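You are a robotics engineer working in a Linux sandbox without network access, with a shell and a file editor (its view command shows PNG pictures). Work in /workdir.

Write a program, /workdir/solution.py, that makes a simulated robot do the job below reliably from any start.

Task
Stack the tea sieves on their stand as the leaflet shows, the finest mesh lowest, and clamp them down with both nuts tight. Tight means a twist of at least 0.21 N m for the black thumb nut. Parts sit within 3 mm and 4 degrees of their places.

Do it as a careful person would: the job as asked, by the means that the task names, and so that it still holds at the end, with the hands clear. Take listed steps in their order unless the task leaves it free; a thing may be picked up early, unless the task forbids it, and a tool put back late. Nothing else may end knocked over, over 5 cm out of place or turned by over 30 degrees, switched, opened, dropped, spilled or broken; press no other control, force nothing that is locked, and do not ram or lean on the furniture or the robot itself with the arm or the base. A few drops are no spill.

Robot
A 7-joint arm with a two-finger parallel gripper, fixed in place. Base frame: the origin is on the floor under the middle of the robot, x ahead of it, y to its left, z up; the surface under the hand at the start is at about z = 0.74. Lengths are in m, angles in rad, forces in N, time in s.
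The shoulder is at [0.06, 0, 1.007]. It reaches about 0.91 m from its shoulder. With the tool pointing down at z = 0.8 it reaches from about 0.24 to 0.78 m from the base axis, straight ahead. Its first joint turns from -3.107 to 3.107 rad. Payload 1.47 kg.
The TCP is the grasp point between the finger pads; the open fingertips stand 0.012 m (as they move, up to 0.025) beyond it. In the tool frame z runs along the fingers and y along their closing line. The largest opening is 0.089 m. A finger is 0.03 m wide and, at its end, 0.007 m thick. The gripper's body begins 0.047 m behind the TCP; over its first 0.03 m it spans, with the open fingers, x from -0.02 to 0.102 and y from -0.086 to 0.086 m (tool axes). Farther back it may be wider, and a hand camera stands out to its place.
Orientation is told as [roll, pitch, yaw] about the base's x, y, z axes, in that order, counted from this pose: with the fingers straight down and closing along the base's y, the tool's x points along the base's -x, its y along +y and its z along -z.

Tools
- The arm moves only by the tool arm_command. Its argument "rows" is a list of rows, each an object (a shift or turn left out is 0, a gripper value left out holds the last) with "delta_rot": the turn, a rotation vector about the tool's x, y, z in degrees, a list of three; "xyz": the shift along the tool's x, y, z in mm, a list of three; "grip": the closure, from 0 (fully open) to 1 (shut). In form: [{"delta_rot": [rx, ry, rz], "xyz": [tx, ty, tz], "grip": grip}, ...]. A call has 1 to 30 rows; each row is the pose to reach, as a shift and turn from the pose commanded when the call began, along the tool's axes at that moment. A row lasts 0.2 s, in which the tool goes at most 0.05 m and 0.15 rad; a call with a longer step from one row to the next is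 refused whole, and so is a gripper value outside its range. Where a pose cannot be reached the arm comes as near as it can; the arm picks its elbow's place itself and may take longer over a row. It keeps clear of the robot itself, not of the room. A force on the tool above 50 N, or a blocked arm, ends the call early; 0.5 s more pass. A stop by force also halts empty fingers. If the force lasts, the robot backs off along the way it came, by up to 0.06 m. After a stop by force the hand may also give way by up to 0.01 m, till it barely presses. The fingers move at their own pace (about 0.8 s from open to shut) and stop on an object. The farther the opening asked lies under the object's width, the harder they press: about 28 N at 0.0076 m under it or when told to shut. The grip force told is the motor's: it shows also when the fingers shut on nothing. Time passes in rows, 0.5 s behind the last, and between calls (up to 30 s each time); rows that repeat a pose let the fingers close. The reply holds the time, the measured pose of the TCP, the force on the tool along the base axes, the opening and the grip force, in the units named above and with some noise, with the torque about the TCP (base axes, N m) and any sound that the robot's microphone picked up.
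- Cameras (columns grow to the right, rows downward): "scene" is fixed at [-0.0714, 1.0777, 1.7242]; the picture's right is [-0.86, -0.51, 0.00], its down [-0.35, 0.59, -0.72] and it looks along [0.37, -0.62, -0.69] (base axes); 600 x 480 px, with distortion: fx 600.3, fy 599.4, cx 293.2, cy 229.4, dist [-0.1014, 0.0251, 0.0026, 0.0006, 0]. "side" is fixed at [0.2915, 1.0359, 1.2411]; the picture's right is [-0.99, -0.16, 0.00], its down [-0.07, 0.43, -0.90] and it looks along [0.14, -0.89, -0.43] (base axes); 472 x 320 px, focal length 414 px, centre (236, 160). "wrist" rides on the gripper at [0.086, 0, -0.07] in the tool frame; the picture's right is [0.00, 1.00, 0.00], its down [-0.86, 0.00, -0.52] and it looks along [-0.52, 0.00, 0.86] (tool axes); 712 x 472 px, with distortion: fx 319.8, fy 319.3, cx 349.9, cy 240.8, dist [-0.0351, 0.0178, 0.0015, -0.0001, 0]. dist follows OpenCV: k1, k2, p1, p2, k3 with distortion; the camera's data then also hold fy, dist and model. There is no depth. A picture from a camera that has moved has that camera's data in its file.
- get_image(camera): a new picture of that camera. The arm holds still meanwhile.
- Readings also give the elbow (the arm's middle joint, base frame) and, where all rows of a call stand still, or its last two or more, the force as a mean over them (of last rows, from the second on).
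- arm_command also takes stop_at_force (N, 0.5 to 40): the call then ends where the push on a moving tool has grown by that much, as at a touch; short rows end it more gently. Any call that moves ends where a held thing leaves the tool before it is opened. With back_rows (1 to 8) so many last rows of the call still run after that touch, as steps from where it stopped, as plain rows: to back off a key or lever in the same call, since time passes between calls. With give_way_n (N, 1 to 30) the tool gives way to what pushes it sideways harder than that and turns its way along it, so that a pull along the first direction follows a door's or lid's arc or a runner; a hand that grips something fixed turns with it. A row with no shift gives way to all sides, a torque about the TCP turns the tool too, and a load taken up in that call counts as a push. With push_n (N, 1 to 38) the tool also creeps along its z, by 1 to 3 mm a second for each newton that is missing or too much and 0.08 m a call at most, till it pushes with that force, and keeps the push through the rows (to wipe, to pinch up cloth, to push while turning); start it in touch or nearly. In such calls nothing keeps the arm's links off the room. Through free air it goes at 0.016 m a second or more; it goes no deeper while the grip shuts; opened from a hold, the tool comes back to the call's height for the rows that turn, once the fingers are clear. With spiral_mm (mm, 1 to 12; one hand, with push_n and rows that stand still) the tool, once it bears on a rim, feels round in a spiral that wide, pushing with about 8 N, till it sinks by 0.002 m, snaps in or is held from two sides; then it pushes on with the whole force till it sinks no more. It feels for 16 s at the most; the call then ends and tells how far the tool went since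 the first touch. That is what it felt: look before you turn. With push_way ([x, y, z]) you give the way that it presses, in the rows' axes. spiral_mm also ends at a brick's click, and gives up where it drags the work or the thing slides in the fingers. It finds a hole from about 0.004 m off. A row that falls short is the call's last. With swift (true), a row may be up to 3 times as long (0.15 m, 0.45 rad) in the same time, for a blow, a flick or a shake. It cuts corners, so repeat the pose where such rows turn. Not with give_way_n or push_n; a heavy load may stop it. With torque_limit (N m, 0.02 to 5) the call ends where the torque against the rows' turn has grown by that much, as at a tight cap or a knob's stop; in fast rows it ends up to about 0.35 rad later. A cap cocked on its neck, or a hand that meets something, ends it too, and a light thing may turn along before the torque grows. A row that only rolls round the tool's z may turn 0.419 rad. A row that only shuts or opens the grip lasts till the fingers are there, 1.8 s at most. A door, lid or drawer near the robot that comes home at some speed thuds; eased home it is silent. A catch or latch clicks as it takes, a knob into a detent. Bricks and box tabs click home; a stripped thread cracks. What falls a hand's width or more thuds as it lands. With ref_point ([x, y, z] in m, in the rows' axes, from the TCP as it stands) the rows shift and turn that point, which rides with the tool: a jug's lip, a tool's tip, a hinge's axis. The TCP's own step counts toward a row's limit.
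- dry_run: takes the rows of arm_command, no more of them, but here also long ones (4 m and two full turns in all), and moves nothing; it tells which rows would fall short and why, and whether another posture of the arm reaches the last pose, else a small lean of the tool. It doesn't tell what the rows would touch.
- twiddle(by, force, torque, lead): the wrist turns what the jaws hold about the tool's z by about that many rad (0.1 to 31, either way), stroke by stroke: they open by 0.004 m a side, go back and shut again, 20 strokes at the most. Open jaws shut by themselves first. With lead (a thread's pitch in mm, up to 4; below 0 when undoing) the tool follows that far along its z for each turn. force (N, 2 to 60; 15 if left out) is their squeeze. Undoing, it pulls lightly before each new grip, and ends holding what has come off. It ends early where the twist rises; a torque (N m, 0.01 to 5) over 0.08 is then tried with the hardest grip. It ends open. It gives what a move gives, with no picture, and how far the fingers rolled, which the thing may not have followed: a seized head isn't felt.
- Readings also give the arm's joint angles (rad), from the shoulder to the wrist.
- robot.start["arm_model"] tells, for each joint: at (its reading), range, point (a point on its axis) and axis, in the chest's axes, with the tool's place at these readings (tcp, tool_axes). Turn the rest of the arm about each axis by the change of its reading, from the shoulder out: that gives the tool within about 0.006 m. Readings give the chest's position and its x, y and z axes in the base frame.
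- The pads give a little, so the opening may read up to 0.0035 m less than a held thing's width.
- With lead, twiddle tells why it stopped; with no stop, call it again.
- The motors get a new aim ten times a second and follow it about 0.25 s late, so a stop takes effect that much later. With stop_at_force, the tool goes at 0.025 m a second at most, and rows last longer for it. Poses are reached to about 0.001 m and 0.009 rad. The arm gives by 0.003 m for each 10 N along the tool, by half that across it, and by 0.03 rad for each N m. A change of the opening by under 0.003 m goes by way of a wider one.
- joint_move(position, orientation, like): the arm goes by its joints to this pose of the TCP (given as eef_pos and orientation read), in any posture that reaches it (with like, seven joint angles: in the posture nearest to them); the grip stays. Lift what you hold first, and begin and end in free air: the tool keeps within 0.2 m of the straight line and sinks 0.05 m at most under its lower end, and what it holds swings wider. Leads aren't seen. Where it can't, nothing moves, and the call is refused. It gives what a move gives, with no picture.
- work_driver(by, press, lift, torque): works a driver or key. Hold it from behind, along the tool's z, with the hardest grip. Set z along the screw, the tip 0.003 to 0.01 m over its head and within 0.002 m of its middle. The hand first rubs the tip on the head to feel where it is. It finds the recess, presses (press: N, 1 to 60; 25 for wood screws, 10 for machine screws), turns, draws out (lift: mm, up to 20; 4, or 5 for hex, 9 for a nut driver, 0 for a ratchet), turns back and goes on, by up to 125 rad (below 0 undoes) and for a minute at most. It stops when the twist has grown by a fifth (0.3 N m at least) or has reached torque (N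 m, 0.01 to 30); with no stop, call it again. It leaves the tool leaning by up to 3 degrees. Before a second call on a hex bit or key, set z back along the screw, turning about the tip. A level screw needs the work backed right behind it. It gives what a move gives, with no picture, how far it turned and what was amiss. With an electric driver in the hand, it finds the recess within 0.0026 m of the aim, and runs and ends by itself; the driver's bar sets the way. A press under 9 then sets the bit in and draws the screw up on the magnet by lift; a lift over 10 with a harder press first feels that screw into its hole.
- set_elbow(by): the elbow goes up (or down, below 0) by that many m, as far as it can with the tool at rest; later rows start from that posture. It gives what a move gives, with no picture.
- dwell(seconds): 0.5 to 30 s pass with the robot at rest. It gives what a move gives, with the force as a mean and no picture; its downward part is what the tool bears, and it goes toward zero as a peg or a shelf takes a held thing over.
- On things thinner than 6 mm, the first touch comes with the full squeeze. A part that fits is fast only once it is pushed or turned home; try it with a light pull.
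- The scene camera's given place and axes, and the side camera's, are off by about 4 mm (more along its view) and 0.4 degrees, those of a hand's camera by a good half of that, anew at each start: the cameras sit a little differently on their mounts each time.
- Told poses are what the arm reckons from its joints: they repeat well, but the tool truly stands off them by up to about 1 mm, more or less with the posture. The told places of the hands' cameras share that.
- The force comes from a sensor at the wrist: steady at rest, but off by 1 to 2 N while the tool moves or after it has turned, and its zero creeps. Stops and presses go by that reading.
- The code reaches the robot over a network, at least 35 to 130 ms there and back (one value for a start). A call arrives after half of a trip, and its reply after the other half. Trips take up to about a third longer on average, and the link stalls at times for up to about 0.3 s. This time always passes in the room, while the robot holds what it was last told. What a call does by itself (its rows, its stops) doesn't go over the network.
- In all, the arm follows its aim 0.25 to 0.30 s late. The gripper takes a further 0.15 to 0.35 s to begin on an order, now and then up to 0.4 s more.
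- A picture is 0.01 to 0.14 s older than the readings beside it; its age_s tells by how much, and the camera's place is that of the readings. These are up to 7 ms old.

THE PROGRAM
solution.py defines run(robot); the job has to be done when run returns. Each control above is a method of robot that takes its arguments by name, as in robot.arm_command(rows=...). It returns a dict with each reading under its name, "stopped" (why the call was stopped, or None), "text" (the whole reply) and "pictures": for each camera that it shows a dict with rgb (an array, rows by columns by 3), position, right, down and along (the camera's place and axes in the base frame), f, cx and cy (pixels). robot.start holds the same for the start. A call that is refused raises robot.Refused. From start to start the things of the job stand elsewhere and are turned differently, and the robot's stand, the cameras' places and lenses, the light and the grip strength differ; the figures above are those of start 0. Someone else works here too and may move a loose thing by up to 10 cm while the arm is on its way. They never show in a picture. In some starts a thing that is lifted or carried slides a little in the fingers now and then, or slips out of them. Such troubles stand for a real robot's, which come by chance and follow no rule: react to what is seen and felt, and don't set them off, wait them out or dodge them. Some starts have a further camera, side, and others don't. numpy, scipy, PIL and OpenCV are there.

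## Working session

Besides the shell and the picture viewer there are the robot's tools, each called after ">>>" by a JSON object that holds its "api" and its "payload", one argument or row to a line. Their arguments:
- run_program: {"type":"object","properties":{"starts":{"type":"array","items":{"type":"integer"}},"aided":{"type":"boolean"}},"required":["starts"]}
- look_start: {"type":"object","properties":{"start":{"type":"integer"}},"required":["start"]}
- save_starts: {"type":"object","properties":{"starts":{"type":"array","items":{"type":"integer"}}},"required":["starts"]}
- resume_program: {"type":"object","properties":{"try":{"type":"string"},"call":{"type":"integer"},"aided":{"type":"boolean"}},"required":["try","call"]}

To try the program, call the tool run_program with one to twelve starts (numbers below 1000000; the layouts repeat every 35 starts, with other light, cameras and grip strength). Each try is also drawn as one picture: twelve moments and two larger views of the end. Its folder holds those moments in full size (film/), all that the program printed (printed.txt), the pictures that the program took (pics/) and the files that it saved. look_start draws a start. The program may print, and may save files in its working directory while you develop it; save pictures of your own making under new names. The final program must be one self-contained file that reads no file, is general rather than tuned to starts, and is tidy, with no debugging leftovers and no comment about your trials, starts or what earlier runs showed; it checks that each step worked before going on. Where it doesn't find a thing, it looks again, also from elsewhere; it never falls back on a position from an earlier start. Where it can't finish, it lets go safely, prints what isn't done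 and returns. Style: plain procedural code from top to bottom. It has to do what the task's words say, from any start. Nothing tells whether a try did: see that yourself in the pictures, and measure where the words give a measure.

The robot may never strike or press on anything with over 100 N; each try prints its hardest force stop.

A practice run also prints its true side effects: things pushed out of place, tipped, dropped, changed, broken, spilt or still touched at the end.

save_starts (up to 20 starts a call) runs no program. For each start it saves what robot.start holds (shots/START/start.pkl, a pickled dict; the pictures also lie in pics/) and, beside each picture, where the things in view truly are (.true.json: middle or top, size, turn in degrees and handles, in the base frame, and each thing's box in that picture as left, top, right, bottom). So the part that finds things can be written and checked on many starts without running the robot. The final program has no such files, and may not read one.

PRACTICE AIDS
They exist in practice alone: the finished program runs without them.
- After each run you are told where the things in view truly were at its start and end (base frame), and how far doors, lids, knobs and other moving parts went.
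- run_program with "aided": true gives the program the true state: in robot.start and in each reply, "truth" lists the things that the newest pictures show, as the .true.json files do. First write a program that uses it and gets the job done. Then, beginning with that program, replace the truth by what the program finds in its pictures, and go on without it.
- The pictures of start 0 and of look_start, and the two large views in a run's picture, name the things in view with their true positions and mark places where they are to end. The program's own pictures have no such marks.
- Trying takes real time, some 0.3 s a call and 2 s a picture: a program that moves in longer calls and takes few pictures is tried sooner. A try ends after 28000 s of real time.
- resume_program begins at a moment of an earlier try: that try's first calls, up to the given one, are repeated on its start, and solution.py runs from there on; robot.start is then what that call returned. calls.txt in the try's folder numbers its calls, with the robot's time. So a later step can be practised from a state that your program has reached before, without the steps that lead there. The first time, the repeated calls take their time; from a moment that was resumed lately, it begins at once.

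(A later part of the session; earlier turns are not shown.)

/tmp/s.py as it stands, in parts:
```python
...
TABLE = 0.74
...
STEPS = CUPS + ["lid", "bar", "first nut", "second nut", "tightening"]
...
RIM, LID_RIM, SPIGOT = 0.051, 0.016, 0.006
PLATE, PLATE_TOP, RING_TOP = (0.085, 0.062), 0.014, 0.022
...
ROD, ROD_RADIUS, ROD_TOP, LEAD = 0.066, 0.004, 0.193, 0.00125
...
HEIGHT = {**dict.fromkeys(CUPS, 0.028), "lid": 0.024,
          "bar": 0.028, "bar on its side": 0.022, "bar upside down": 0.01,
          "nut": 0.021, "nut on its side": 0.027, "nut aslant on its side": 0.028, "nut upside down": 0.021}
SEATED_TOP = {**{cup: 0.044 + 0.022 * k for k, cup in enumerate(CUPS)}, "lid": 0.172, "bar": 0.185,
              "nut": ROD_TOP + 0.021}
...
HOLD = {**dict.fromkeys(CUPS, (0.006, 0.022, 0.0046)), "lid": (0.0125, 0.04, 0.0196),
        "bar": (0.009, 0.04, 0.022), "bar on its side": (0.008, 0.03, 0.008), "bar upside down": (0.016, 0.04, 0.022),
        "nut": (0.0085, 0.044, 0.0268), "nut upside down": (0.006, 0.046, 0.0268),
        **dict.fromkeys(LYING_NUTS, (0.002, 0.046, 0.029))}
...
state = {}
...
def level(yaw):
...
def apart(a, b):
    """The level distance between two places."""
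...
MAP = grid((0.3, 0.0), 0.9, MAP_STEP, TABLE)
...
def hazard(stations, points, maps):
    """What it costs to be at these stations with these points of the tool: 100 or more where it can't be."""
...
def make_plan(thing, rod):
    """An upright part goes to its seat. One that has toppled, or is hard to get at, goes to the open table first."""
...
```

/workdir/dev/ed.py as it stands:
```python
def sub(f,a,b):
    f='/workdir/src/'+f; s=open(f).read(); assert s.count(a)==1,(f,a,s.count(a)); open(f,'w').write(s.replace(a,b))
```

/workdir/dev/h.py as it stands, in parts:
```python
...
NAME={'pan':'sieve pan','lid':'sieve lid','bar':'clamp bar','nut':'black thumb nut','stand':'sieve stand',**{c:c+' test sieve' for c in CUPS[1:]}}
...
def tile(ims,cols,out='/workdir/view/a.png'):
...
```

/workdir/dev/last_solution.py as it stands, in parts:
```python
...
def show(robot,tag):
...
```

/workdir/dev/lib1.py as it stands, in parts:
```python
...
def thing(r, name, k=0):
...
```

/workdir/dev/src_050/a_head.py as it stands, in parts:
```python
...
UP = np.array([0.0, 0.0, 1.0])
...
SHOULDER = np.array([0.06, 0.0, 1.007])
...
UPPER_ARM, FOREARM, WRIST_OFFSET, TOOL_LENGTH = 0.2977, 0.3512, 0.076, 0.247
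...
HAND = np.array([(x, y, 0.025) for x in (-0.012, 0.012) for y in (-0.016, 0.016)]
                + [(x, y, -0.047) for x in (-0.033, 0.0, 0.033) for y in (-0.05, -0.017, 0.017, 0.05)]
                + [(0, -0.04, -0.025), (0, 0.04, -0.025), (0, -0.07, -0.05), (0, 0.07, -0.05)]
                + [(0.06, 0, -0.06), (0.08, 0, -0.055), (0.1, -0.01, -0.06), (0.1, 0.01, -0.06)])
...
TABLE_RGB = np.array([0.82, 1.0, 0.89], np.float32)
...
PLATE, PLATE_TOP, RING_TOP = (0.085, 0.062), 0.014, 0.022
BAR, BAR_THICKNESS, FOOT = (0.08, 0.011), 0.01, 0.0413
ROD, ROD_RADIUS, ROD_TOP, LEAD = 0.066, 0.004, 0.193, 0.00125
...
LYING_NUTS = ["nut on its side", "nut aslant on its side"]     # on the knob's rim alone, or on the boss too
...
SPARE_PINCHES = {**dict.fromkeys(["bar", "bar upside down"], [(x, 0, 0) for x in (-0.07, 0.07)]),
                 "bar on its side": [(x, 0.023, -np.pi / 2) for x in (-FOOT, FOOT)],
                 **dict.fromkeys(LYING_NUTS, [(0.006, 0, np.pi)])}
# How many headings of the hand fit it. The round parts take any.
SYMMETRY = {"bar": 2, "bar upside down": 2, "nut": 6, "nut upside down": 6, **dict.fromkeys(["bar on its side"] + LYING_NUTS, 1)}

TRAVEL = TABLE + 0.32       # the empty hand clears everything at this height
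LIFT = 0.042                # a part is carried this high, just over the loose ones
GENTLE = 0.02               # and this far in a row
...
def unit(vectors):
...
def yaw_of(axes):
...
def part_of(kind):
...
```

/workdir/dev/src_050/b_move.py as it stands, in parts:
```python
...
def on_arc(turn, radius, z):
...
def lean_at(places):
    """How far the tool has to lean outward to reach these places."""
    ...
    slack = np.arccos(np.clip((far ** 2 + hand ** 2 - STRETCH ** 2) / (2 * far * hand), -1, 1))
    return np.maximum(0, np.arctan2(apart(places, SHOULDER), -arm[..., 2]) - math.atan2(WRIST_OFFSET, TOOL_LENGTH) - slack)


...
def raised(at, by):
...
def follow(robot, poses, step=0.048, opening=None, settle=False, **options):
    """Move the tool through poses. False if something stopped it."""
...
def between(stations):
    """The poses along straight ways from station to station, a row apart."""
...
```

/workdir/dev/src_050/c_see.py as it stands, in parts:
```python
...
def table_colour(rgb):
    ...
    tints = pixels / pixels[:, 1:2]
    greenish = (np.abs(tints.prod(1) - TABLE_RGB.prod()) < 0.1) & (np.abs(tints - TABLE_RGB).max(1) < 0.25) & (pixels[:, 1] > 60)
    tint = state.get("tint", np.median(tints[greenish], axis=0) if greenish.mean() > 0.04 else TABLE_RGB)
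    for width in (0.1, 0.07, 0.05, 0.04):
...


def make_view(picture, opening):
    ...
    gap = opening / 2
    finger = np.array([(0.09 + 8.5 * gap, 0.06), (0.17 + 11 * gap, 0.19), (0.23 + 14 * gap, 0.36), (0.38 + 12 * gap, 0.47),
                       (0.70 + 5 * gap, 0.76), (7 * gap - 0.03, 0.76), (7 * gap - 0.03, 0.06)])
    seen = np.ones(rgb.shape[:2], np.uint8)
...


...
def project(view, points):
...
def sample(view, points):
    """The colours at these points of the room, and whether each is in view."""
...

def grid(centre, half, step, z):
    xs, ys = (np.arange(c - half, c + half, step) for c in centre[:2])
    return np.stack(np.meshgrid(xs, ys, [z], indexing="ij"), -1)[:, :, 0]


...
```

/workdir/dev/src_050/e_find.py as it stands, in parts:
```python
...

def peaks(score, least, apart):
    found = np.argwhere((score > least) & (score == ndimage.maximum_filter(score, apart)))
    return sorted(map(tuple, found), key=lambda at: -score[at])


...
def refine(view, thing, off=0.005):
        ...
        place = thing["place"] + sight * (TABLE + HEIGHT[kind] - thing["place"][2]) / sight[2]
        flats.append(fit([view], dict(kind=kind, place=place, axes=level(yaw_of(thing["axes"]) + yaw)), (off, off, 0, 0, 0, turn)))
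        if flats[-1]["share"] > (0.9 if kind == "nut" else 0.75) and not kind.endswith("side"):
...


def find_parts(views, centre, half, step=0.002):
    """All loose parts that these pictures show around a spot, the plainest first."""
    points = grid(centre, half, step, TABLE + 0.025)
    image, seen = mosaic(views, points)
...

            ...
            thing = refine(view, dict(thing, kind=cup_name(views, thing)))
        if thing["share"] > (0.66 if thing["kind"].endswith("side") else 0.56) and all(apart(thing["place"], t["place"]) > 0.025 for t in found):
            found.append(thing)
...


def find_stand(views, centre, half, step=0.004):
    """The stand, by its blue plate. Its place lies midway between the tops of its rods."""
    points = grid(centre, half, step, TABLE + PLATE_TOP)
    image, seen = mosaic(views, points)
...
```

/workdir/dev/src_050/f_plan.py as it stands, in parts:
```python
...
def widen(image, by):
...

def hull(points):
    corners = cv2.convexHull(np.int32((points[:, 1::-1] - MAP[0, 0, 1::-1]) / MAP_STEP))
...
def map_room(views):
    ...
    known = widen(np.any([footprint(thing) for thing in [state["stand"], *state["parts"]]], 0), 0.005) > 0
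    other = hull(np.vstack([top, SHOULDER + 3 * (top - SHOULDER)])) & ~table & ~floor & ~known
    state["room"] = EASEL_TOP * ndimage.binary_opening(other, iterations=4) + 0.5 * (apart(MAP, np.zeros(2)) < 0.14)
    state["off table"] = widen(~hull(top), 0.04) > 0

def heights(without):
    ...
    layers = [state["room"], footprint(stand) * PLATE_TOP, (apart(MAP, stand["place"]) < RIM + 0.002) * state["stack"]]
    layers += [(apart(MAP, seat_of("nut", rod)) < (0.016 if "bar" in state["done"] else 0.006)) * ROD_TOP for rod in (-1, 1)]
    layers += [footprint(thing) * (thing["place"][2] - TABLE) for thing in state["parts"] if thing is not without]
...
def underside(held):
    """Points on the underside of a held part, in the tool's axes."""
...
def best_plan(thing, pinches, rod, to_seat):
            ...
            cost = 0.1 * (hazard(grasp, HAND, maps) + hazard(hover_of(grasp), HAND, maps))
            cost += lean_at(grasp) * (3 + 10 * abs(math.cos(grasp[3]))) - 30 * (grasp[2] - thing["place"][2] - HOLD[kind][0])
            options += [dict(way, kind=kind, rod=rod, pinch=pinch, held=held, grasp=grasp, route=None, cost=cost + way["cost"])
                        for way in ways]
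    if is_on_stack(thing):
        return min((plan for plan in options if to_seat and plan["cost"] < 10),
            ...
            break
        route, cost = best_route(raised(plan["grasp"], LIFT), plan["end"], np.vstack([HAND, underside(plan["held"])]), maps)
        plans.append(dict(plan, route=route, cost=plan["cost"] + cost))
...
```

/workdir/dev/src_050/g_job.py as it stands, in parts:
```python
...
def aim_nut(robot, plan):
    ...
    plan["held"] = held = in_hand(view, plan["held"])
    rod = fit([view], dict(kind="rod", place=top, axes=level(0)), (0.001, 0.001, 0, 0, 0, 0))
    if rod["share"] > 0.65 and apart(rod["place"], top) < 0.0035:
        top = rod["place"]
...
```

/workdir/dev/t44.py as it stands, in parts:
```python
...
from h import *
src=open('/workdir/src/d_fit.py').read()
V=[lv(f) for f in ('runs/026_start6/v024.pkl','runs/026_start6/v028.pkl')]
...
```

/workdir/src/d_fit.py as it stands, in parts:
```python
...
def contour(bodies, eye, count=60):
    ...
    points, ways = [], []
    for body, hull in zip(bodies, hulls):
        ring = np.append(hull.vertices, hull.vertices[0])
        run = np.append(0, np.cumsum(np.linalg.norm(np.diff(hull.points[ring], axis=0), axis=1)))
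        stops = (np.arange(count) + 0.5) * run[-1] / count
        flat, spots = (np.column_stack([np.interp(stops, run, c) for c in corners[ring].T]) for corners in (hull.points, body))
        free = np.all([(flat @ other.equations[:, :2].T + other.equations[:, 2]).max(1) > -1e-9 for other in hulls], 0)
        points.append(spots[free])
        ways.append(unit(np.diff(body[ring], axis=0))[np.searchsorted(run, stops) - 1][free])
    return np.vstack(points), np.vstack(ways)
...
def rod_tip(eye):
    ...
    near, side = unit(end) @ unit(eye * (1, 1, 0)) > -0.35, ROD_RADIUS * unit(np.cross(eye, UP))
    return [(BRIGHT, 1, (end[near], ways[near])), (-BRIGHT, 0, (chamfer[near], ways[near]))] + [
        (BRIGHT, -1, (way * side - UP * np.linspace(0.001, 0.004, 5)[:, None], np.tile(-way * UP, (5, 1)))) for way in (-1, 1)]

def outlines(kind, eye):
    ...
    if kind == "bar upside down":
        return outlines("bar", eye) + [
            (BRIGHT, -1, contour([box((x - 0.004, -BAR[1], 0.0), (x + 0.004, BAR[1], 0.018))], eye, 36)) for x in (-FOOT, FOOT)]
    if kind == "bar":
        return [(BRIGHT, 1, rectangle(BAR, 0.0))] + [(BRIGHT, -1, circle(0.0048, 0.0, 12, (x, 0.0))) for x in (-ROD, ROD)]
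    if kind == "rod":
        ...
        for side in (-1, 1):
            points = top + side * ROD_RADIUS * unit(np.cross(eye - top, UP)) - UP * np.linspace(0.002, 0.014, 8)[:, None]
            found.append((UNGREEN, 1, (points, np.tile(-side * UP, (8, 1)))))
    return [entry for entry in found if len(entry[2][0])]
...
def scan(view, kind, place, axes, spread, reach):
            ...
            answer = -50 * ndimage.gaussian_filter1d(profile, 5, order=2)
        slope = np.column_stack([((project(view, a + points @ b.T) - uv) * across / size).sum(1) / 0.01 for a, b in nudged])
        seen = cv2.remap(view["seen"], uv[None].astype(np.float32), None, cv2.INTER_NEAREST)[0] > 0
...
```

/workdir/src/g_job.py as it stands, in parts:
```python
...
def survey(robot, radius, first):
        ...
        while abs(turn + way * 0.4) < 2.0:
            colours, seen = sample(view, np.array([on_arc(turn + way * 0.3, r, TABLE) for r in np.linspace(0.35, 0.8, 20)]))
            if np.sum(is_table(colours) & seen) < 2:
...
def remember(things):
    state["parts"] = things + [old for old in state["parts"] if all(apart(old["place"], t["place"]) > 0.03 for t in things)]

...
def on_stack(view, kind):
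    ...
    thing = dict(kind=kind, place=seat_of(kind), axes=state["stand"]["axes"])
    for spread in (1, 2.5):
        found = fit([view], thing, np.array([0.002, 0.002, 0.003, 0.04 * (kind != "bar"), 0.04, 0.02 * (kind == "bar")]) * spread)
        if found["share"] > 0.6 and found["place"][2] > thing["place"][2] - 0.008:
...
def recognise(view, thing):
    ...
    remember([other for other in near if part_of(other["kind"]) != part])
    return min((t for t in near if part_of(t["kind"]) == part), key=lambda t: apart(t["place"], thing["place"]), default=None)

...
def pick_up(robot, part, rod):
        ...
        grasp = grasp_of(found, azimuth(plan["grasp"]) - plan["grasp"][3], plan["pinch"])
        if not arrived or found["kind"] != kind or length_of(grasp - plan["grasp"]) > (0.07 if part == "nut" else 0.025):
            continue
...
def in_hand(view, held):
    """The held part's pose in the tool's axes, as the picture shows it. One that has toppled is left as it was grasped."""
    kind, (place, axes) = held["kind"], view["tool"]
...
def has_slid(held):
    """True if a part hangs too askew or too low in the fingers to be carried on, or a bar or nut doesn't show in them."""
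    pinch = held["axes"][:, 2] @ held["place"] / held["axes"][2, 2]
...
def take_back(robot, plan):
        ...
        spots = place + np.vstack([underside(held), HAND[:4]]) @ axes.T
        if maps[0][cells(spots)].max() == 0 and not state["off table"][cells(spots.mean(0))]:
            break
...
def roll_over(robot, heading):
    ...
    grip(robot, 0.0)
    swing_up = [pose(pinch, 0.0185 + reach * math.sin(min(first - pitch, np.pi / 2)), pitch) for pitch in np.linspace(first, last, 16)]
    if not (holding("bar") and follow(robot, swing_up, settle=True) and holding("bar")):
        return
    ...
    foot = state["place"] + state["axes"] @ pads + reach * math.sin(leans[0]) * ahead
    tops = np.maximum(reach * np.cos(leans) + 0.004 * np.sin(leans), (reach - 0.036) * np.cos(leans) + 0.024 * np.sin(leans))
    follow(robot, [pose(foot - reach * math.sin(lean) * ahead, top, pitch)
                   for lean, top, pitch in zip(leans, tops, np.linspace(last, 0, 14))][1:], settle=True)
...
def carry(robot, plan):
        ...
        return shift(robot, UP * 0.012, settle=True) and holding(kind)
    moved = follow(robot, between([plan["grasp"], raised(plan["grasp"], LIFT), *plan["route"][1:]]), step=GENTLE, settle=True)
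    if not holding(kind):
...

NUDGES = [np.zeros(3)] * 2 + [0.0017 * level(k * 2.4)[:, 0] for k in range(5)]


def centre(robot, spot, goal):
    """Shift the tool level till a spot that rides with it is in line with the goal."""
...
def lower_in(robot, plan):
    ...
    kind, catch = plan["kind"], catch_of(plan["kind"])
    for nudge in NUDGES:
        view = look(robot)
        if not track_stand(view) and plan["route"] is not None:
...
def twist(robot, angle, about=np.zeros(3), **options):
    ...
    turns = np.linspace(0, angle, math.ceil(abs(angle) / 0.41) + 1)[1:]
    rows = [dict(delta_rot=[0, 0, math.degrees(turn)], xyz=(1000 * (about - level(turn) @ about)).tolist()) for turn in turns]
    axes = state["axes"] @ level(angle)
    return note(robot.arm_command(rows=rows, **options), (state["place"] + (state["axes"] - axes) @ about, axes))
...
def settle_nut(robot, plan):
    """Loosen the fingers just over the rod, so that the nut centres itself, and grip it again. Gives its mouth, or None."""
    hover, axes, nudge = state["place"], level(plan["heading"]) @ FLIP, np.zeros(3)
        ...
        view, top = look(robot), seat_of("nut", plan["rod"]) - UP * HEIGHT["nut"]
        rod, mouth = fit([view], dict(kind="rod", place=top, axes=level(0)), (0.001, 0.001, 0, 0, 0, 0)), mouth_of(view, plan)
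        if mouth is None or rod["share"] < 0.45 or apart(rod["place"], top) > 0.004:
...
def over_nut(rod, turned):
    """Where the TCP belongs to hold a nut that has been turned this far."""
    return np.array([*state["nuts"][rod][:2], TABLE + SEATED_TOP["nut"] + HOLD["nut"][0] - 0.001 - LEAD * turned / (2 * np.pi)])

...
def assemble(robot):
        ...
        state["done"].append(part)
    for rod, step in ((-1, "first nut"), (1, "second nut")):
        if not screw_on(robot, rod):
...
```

```bash
cd /workdir/dev; cat > t60.py <<'EOF'
from h import *
import copy
# no-plan region around the stand
def setup(place,yaw,part):
    k=STEPS.index({'nut':'second nut'}.get(part,part))
    state.update(stand=dict(kind='stand',place=np.array([*place,TABLE+ROD_TOP]),axes=level(yaw)),done=STEPS[:k],parts=[],nuts={},
      stack=min(SEATED_TOP[STEPS[min(k,7)-1]],SEATED_TOP['red']+SPIGOT) if k else RING_TOP,room=0.5*(apart(MAP,np.zeros(2))<0.14),**{'off table':apart(MAP,np.zeros(2))<0.2})
def best_route(start,end,points,maps): return np.linspace(start,end,4),0.5+(100 if hazard(start,points,maps)>=100 else 0)
part=sys.argv[1]; R={'nut':0.016,'bar':0.011}.get(part,RIM)
rng=np.random.default_rng(0)
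for place,yaw in (((0.543,0.023),3.0),((0.45,0.41),-0.785)):
    setup(place,yaw,part); print(part,place)
    for gap in (0.01,0.02,0.03,0.04,0.05,0.06,0.08):
        line=''
        for a in np.arange(16)*np.pi/8:
            d=np.array([np.cos(a),np.sin(a),0]); ts=np.arange(0.05,0.4,0.001)
            dist=np.linalg.norm(np.maximum(np.abs(ts[:,None]*d[:2])-PLATE,0),axis=1)
            p=state['stand']['place']+level(yaw)@(d*ts[np.argmax(dist>gap+R)]); p[2]=TABLE+HEIGHT[part]
            th=dict(kind=part,place=p,axes=level(rng.uniform(0,6.28))); state['parts']=[th]
            pl=make_plan(th,1 if part=='nut' else 0)
            line+=' X' if pl is None else (' .' if pl['over'] is not None else ' s')
        print('%.2f'%gap,line,flush=True)
EOF
(timeout 550 python t60.py nut > /tmp/n.txt &  timeout 550 python t60.py lid > /tmp/l.txt; wait); cat /tmp/n.txt /tmp/l.txt
```

```text
nut (0.543, 0.023)
0.01  X X X X X X X X X X . X X X X X
0.02  X X . X X X . X X X . X X X . X
0.03  X . . . X X . . X . . . X X . .
0.04  . . . X . . . . X . . . . . . .
0.05  . . . . . . . . . . . . . . . .
0.06  . . . . . . . . . . . . . . . .
0.08  . . . . . . . . . . . . . . . .
nut (0.45, 0.41)
0.01  X X X X X X X X X X X X X X . X
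0.02  X X . X X X . X X X . X X X . X
0.03  X X . X X X . . X . . X X X . .
0.04  X . . X . . . . . . . X X . . .
0.05  . . . . . . . . . . . . . . . .
0.06  . . . . . . . . . . . . . . . .
0.08  . . . . . . . . . . . . . . . .
lid (0.543, 0.023)
0.01  . . . . . . . . . . . . . . . .
0.02  . . . . . . . . . . . . . . . .
0.03  . . . . . . . . . . . . . . . .
0.04  . . . . . . . . . . . . . . . .
0.05  . . . . . . . . . . . . . . . .
0.06  . . . . . . . . . . . . . . . .
0.08  . . . . . . . . . . . . . . . .
lid (0.45, 0.41)
0.01  . . . . . . . . . . . . . . . .
0.02  . . . . . . . . . . . . . . . .
0.03  . . . . . . . . . . . . . . . .
0.04  . . . . . . . . . . . . . . . .
0.05  . . . . . . . . . . . . . . . .
0.06  . . . . . . . . . . . . . . . .
0.08  . . . . . . . . . . . . . . . .
```

```bash
cd /workdir/dev; python - <<'EOF'
from ed import sub
sub('a_head.py','''                 "bar on its side": [(x, 0.023, -np.pi / 2) for x in (-FOOT, FOOT)],
''','''                 "bar on its side": [(x, 0.023, -np.pi / 2) for x in (-FOOT, FOOT)],
                 "nut": [(0.006, 0, 0), (0.0052, 0.003, np.pi / 6)],
''')
EOF
(timeout 550 python t60.py nut > /tmp/n.txt &  (timeout 250 python t60.py bar; timeout 300 python t60.py red) > /tmp/l.txt; wait); cat /tmp/n.txt /tmp/l.txt
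```

```text
nut (0.543, 0.023)
0.01  X X s X X X s X X X . X X X s X
0.02  X X . X X X . s X s . X X X . s
0.03  X . . . s s . . X . . . X s . .
0.04  . . . s . . . . s . . . . . . .
0.05  . . . . . . . . . . . . . . . .
0.06  . . . . . . . . . . . . . . . .
0.08  . . . . . . . . . . . . . . . .
nut (0.45, 0.41)
0.01  X X s X X X s X X X s X X X . X
0.02  X X . X X X . s X X . X X X . s
0.03  X s . s X s . . X . . s X s . .
0.04  s . . s . . . . . . . s X . . .
0.05  . . . . . . . . . . . . . . . .
0.06  . . . . . . . . . . . . . . . .
0.08  . . . . . . . . . . . . . . . .
bar (0.543, 0.023)
0.01  s s s s s s s s s s s s s X s s
0.02  s s . X s s . s s . s s s s . .
0.03  s . s s s s . . s s . s s s . s
0.04  . . . s s s . . . . . s s s . .
0.05  . . . . . . . . . . . s . . . .
0.06  . . . . . . . . . . . . s . . .
0.08  . . . . . . . . . . . . . . . .
bar (0.45, 0.41)
0.01  s s s s s s s s s s s s s s s s
0.02  s . s s s s . s s . . s s s . .
0.03  s . . s s s . s s . . s s s . .
0.04  . . . s s . . . . . . s s s . .
0.05  . . . . s . . . . . . . s . . .
0.06  . . . . . . . . . . . . s . . .
0.08  . . . . . . . . . . . . . . . .
red (0.543, 0.023)
0.01  . . . . . . . . . . . . . . . .
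0.02  . . . . . . . . . . . . . . . .
0.03  . . . . . . . . . . . . . . . .
0.04  . . . . . . . . . . . . . . . .
0.05  . . . . . . . . . . . . . . . .
0.06  . . . . . . . . . . . . . . . .
0.08  . . . . . . . . . . . . . . . .
red (0.45, 0.41)
0.01  . . . . . . . . . . . . . . . .
0.02  . . . . . . . . . . . . . . . .
0.03  . . . . . . . . . . . . . . . .
0.04  . . . . . . . . . . . . . . . .
0.05  . . . . . . . . . . . . . . . .
0.06  . . . . . . . . . . . . . . . .
0.08  . . . . . . . . . . . . . . . .
```

```bash
cd /workdir/dev; cat > t61.py <<'EOF'
from h import *
import json
def gap(S,t):
    d=(np.array(t['centre'])-S['centre'])@level(math.radians(S['yaw'])); return np.linalg.norm(np.maximum(np.abs(d[:2])-PLATE,0))-(0.016 if 'nut' in t['name'] else RIM if 'bar' not in t['name'] else 0.011)
G={}
for d in glob.glob('../shots/*'):
    T=sum([json.load(open(f))['things'] for f in glob.glob(d+'/pics/*.true.json')],[])
    S=[t for t in T if t['name']=='sieve stand']
    if not S: continue
    G.setdefault(int(d.split('/')[-1])%35,[]).append(round(min([gap(S[0],t) for t in T if 'nut' in t['name']]+[1])*1000))
print(sorted((min(v),k) for k,v in G.items()))
# moves by someone: a thing on the table that changed place between two successive pictures with an empty hand
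for d in sorted(glob.glob('../runs/0[2-5]*_start*')):
    fs=sorted(glob.glob(d+'/v*.pkl'))
    if len(fs)<30: continue
    last={}; S=None
    for f in fs:
        r=pickle.load(open(f,'rb')); T=r.get('truth') or []
        S=([t for t in T if t['name']=='sieve stand']+[S])[0]
        for t in T:
            if 'nut' in t['name'] or 'stand' in t['name'] or 'leaflet' in t['name']: continue
            if t['centre'][2]>0.758: last[t['name']]=None; continue
            o=last.get(t['name'])
            if o is not None and apart(o,t['centre'])>0.02 and abs(r['opening']-HOLD[[k for k in NAME if NAME[k]==t['name']][0]][1])<0.002: print(d[8:],f[-8:],t['name'],'moved %.0f'%(1000*apart(o,t['centre'])),'gap %.0f'%(1000*gap(S,t)))
            last[t['name']]=t['centre']
EOF
timeout 550 python t61.py
```

```text
[(36, 7), (47, 33), (68, 25), (73, 30), (80, 28), (99, 34), (102, 14), (109, 19), (111, 31), (126, 8), (132, 17), (136, 1), (136, 10), (138, 21), (157, 27), (162, 18), (169, 15), (176, 16), (187, 12), (196, 6), (199, 9), (200, 13), (203, 2), (211, 26), (224, 3), (224, 24), (227, 29), (238, 0), (242, 23), (264, 5), (288, 11), (288, 32), (298, 4), (305, 20), (323, 22)]
029_start17 v027.pkl sieve pan moved 53 gap 243
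029_start23 v039.pkl black test sieve moved 57 gap 18Traceback (most recent call last):
  File "/workdir/dev/t61.py", line 24, in <module>
    if o is not None and apart(o,t['centre'])>0.02 and abs(r['opening']-HOLD[[k for k in NAME if NAME[k]==t['name']][0]][1])<0.002: print(d[8:],f[-8:],t['name'],'moved %.0f'%(1000*apart(o,t['centre'])),'gap %.0f'%(1000*gap(S,t)))
                                                                             ~~~~~~~~~~~~~~~~~~~~~~~~~~~~~~~~~~~~~~~^^^
IndexError: list index out of range
```

```bash
cd /workdir/dev; cp -r ../src src_055; python - <<'EOF'
from ed import sub
sub('a_head.py','''SYMMETRY = {"bar": 2, "bar upside down": 2, "nut": 6, "nut upside down": 6, **dict.fromkeys(["bar on its side"] + LYING_NUTS, 1)}''',
'''SYMMETRY = {"bar": 2, "bar upside down": 2, "nut": 6, "nut upside down": 6,
            **dict.fromkeys(["bar on its side"] + LYING_NUTS, 1)}''')
sub('b_move.py','''    return np.maximum(0, np.arctan2(apart(places, SHOULDER), -arm[..., 2]) - math.atan2(WRIST_OFFSET, TOOL_LENGTH) - slack)''',
'''    outward = np.arctan2(apart(places, SHOULDER), -arm[..., 2])
    return np.maximum(0, outward - math.atan2(WRIST_OFFSET, TOOL_LENGTH) - slack)''')
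sub('c_see.py','''    greenish = (np.abs(tints.prod(1) - TABLE_RGB.prod()) < 0.1) & (np.abs(tints - TABLE_RGB).max(1) < 0.25) & (pixels[:, 1] > 60)''',
'''    greenish = (np.abs(tints.prod(1) - TABLE_RGB.prod()) < 0.1) & (np.abs(tints - TABLE_RGB).max(1) < 0.25)
    greenish &= pixels[:, 1] > 60''')
sub('c_see.py','''(0.23 + 14 * gap, 0.36), (0.38 + 12 * gap, 0.47),
                       (0.70 + 5 * gap, 0.76),''','''(0.23 + 14 * gap, 0.36),
                       (0.38 + 12 * gap, 0.47), (0.70 + 5 * gap, 0.76),''')
sub('c_see.py','''def grid(centre, half, step, z):
    xs, ys = (np.arange(c - half, c + half, step) for c in centre[:2])''','''def grid(middle, half, step, z):
    xs, ys = (np.arange(c - half, c + half, step) for c in middle[:2])''')
sub('d_fit.py','''    for body, hull in zip(bodies, hulls):
        ring = np.append(hull.vertices, hull.vertices[0])
        run = np.append(0, np.cumsum(np.linalg.norm(np.diff(hull.points[ring], axis=0), axis=1)))
        stops = (np.arange(count) + 0.5) * run[-1] / count
        flat, spots = (np.column_stack([np.interp(stops, run, c) for c in corners[ring].T]) for corners in (hull.points, body))
''','''    for body, hull in zip(bodies, hulls):
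        ring = np.append(hull.vertices, hull.vertices[0])
        lengths = np.append(0, np.cumsum(np.linalg.norm(np.diff(hull.points[ring], axis=0), axis=1)))
        stops = (np.arange(count) + 0.5) * lengths[-1] / count
        flat, spots = (np.column_stack([np.interp(stops, lengths, c) for c in corners[ring].T])
                       for corners in (hull.points, body))
''')
sub('d_fit.py','np.searchsorted(run, stops)','np.searchsorted(lengths, stops)')
sub('d_fit.py','''    return [(BRIGHT, 1, (end[near], ways[near])), (-BRIGHT, 0, (chamfer[near], ways[near]))] + [
        (BRIGHT, -1, (way * side - UP * np.linspace(0.001, 0.004, 5)[:, None], np.tile(-way * UP, (5, 1)))) for way in (-1, 1)]''',
'''    down = UP * np.linspace(0.001, 0.004, 5)[:, None]
    sides = [(BRIGHT, -1, (way * side - down, np.tile(-way * UP, (5, 1)))) for way in (-1, 1)]
    return [(BRIGHT, 1, (end[near], ways[near])), (-BRIGHT, 0, (chamfer[near], ways[near]))] + sides''')
sub('d_fit.py','''        return outlines("bar", eye) + [
            (BRIGHT, -1, contour([box((x - 0.004, -BAR[1], 0.0), (x + 0.004, BAR[1], 0.018))], eye, 36)) for x in (-FOOT, FOOT)]''',
'''        feet = [contour([box((x - 0.004, -BAR[1], 0.0), (x + 0.004, BAR[1], 0.018))], eye, 36) for x in (-FOOT, FOOT)]
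        return outlines("bar", eye) + [(BRIGHT, -1, foot) for foot in feet]''')
sub('d_fit.py','''        return [(BRIGHT, 1, rectangle(BAR, 0.0))] + [(BRIGHT, -1, circle(0.0048, 0.0, 12, (x, 0.0))) for x in (-ROD, ROD)]''',
'''        holes = [(BRIGHT, -1, circle(0.0048, 0.0, 12, (x, 0.0))) for x in (-ROD, ROD)]
        return [(BRIGHT, 1, rectangle(BAR, 0.0))] + holes''')
sub('d_fit.py','''            points = top + side * ROD_RADIUS * unit(np.cross(eye - top, UP)) - UP * np.linspace(0.002, 0.014, 8)[:, None]
            found.append((UNGREEN, 1, (points, np.tile(-side * UP, (8, 1)))))''',
'''            edge = top + side * ROD_RADIUS * unit(np.cross(eye - top, UP))
            found.append((UNGREEN, 1, (edge - UP * np.linspace(0.002, 0.014, 8)[:, None], np.tile(-side * UP, (8, 1)))))''')
sub('d_fit.py','''        slope = np.column_stack([((project(view, a + points @ b.T) - uv) * across / size).sum(1) / 0.01 for a, b in nudged])''',
'''        moves = [project(view, a + points @ b.T) - uv for a, b in nudged]
        slope = np.column_stack([(move * across / size).sum(1) / 0.01 for move in moves])''')
sub('e_find.py','''def peaks(score, least, apart):
    found = np.argwhere((score > least) & (score == ndimage.maximum_filter(score, apart)))''','''def peaks(score, least, spacing):
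    found = np.argwhere((score > least) & (score == ndimage.maximum_filter(score, spacing)))''')
sub('e_find.py','''        flats.append(fit([view], dict(kind=kind, place=place, axes=level(yaw_of(thing["axes"]) + yaw)), (off, off, 0, 0, 0, turn)))''',
'''        guess = dict(kind=kind, place=place, axes=level(yaw_of(thing["axes"]) + yaw))
        flats.append(fit([view], guess, (off, off, 0, 0, 0, turn)))''')
sub('e_find.py','''        if thing["share"] > (0.66 if thing["kind"].endswith("side") else 0.56) and all(apart(thing["place"], t["place"]) > 0.025 for t in found):''',
'''        is_new = all(apart(thing["place"], t["place"]) > 0.025 for t in found)
        if is_new and thing["share"] > (0.66 if thing["kind"].endswith("side") else 0.56):''')
sub('e_find.py','def find_parts(views, centre, half, step=0.002):','def find_parts(views, middle, half, step=0.002):')
sub('e_find.py','grid(centre, half, step, TABLE + 0.025)','grid(middle, half, step, TABLE + 0.025)')
sub('e_find.py','def find_stand(views, centre, half, step=0.004):','def find_stand(views, middle, half, step=0.004):')
sub('e_find.py','grid(centre, half, step, TABLE + PLATE_TOP)','grid(middle, half, step, TABLE + PLATE_TOP)')
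sub('f_plan.py','def hull(points):','def area_within(points):')
sub('f_plan.py','other = hull(np.vstack','other = area_within(np.vstack')
sub('f_plan.py','widen(~hull(top), 0.04)','widen(~area_within(top), 0.04)')
sub('f_plan.py','''    layers += [(apart(MAP, seat_of("nut", rod)) < (0.016 if "bar" in state["done"] else 0.006)) * ROD_TOP for rod in (-1, 1)]''',
'''    radius = 0.016 if "bar" in state["done"] else 0.006
    layers += [(apart(MAP, seat_of("nut", rod)) < radius) * ROD_TOP for rod in (-1, 1)]''')
sub('f_plan.py','''            cost += lean_at(grasp) * (3 + 10 * abs(math.cos(grasp[3]))) - 30 * (grasp[2] - thing["place"][2] - HOLD[kind][0])
            options += [dict(way, kind=kind, rod=rod, pinch=pinch, held=held, grasp=grasp, route=None, cost=cost + way["cost"])
                        for way in ways]''','''            cost += lean_at(grasp) * (3 + 10 * abs(math.cos(grasp[3])))
            cost -= 30 * (grasp[2] - thing["place"][2] - HOLD[kind][0])
            options += [dict(way, kind=kind, rod=rod, pinch=pinch, held=held, grasp=grasp, route=None,
                             cost=cost + way["cost"]) for way in ways]''')
sub('f_plan.py','''        route, cost = best_route(raised(plan["grasp"], LIFT), plan["end"], np.vstack([HAND, underside(plan["held"])]), maps)''',
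'''        points = np.vstack([HAND, underside(plan["held"])])
        route, cost = best_route(raised(plan["grasp"], LIFT), plan["end"], points, maps)''')
sub('g_job.py','''            colours, seen = sample(view, np.array([on_arc(turn + way * 0.3, r, TABLE) for r in np.linspace(0.35, 0.8, 20)]))''',
'''            ahead = np.array([on_arc(turn + way * 0.3, r, TABLE) for r in np.linspace(0.35, 0.8, 20)])
            colours, seen = sample(view, ahead)''')
sub('g_job.py','''    state["parts"] = things + [old for old in state["parts"] if all(apart(old["place"], t["place"]) > 0.03 for t in things)]''',
'''    others = [old for old in state["parts"] if all(apart(old["place"], t["place"]) > 0.03 for t in things)]
    state["parts"] = things + others''')
sub('g_job.py','''    for spread in (1, 2.5):
        found = fit([view], thing, np.array([0.002, 0.002, 0.003, 0.04 * (kind != "bar"), 0.04, 0.02 * (kind == "bar")]) * spread)''',
'''    spread = np.array([0.002, 0.002, 0.003, 0, 0.04, 0.02] if kind == "bar" else [0.002, 0.002, 0.003, 0.04, 0.04, 0])
    for scale in (1, 2.5):
        found = fit([view], thing, spread * scale)''')
sub('g_job.py','''    return min((t for t in near if part_of(t["kind"]) == part), key=lambda t: apart(t["place"], thing["place"]), default=None)''',
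'''    same = [other for other in near if part_of(other["kind"]) == part]
    return min(same, key=lambda other: apart(other["place"], thing["place"]), default=None)''')
sub('g_job.py','''        if not arrived or found["kind"] != kind or length_of(grasp - plan["grasp"]) > (0.07 if part == "nut" else 0.025):''',
'''        moved = length_of(grasp - plan["grasp"]) > (0.07 if part == "nut" else 0.025)
        if not arrived or found["kind"] != kind or moved:''')
sub('g_job.py','''"""The held part's pose in the tool's axes, as the picture shows it. One that has toppled is left as it was grasped."""''',
'''"""The held part's pose in the tool's axes, as the picture shows it. A toppled one is taken to lie as grasped."""''')
sub('g_job.py','''"""True if a part hangs too askew or too low in the fingers to be carried on, or a bar or nut doesn't show in them."""''',
'''"""True if a part hangs too askew or too low in the fingers to be carried on, or a bar or nut doesn't show."""''')
sub('g_job.py','''    swing_up = [pose(pinch, 0.0185 + reach * math.sin(min(first - pitch, np.pi / 2)), pitch) for pitch in np.linspace(first, last, 16)]''',
'''    swing_up = [pose(pinch, 0.0185 + reach * math.sin(min(first - pitch, np.pi / 2)), pitch)
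                for pitch in np.linspace(first, last, 16)]''')
sub('g_job.py','''    tops = np.maximum(reach * np.cos(leans) + 0.004 * np.sin(leans), (reach - 0.036) * np.cos(leans) + 0.024 * np.sin(leans))''',
'''    tops = np.maximum(reach * np.cos(leans) + 0.004 * np.sin(leans),
                      (reach - 0.036) * np.cos(leans) + 0.024 * np.sin(leans))''')
sub('g_job.py','''    moved = follow(robot, between([plan["grasp"], raised(plan["grasp"], LIFT), *plan["route"][1:]]), step=GENTLE, settle=True)''',
'''    way = between([plan["grasp"], raised(plan["grasp"], LIFT), *plan["route"][1:]])
    moved = follow(robot, way, step=GENTLE, settle=True)''')
sub('g_job.py','''    rows = [dict(delta_rot=[0, 0, math.degrees(turn)], xyz=(1000 * (about - level(turn) @ about)).tolist()) for turn in turns]''',
'''    rows = [dict(delta_rot=[0, 0, math.degrees(turn)], xyz=(1000 * (about - level(turn) @ about)).tolist())
            for turn in turns]''')
sub('g_job.py','''"""Loosen the fingers just over the rod, so that the nut centres itself, and grip it again. Gives its mouth, or None."""''',
'''"""Ease the grip just over the rod, so that the nut centres itself, and grip again. Gives its mouth, or None."""''')
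sub('g_job.py','''        rod, mouth = fit([view], dict(kind="rod", place=top, axes=level(0)), (0.001, 0.001, 0, 0, 0, 0)), mouth_of(view, plan)''',
'''        rod = fit([view], dict(kind="rod", place=top, axes=level(0)), (0.001, 0.001, 0, 0, 0, 0))
        mouth = mouth_of(view, plan)''')
sub('g_job.py','''    return np.array([*state["nuts"][rod][:2], TABLE + SEATED_TOP["nut"] + HOLD["nut"][0] - 0.001 - LEAD * turned / (2 * np.pi)])''',
'''    top = TABLE + SEATED_TOP["nut"] - 0.001 - LEAD * turned / (2 * np.pi)
    return np.array([*state["nuts"][rod][:2], top + HOLD["nut"][0]])''')
sub('g_job.py','''NUDGES = [np.zeros(3)] * 2 + [0.0017 * level(k * 2.4)[:, 0] for k in range(5)]


''','')
sub('g_job.py','''    for nudge in NUDGES:
''','''    for nudge in [np.zeros(3)] * 2 + [0.0017 * level(k * 2.4)[:, 0] for k in range(5)]:
''')
EOF
cd ..; awk 'length>120 {print FILENAME":"FNR": "length": "$0}' src/*.py; cat src/*.py > solution.py; python -c "import ast;ast.parse(open('solution.py').read())"; wc -l solution.py; cd dev; timeout 500 python t50.py 055 2>&1 | tail -12
```

```text
1422 solution.py
055_start38 stand 0.83 []
055_start44 stand 0.84 ['WRONG yellow->pan']
055_start45 stand 0.82 []
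055_start46 stand 0.85 []
055_start47 stand 0.83 []
055_start48 stand 0.68 []
055_start49 stand 0.94 ['yellow d4.2 s0.86 t4', 'WRONG red->pan']
055_start50 stand 0.88 ['WRONG yellow->pan']
```

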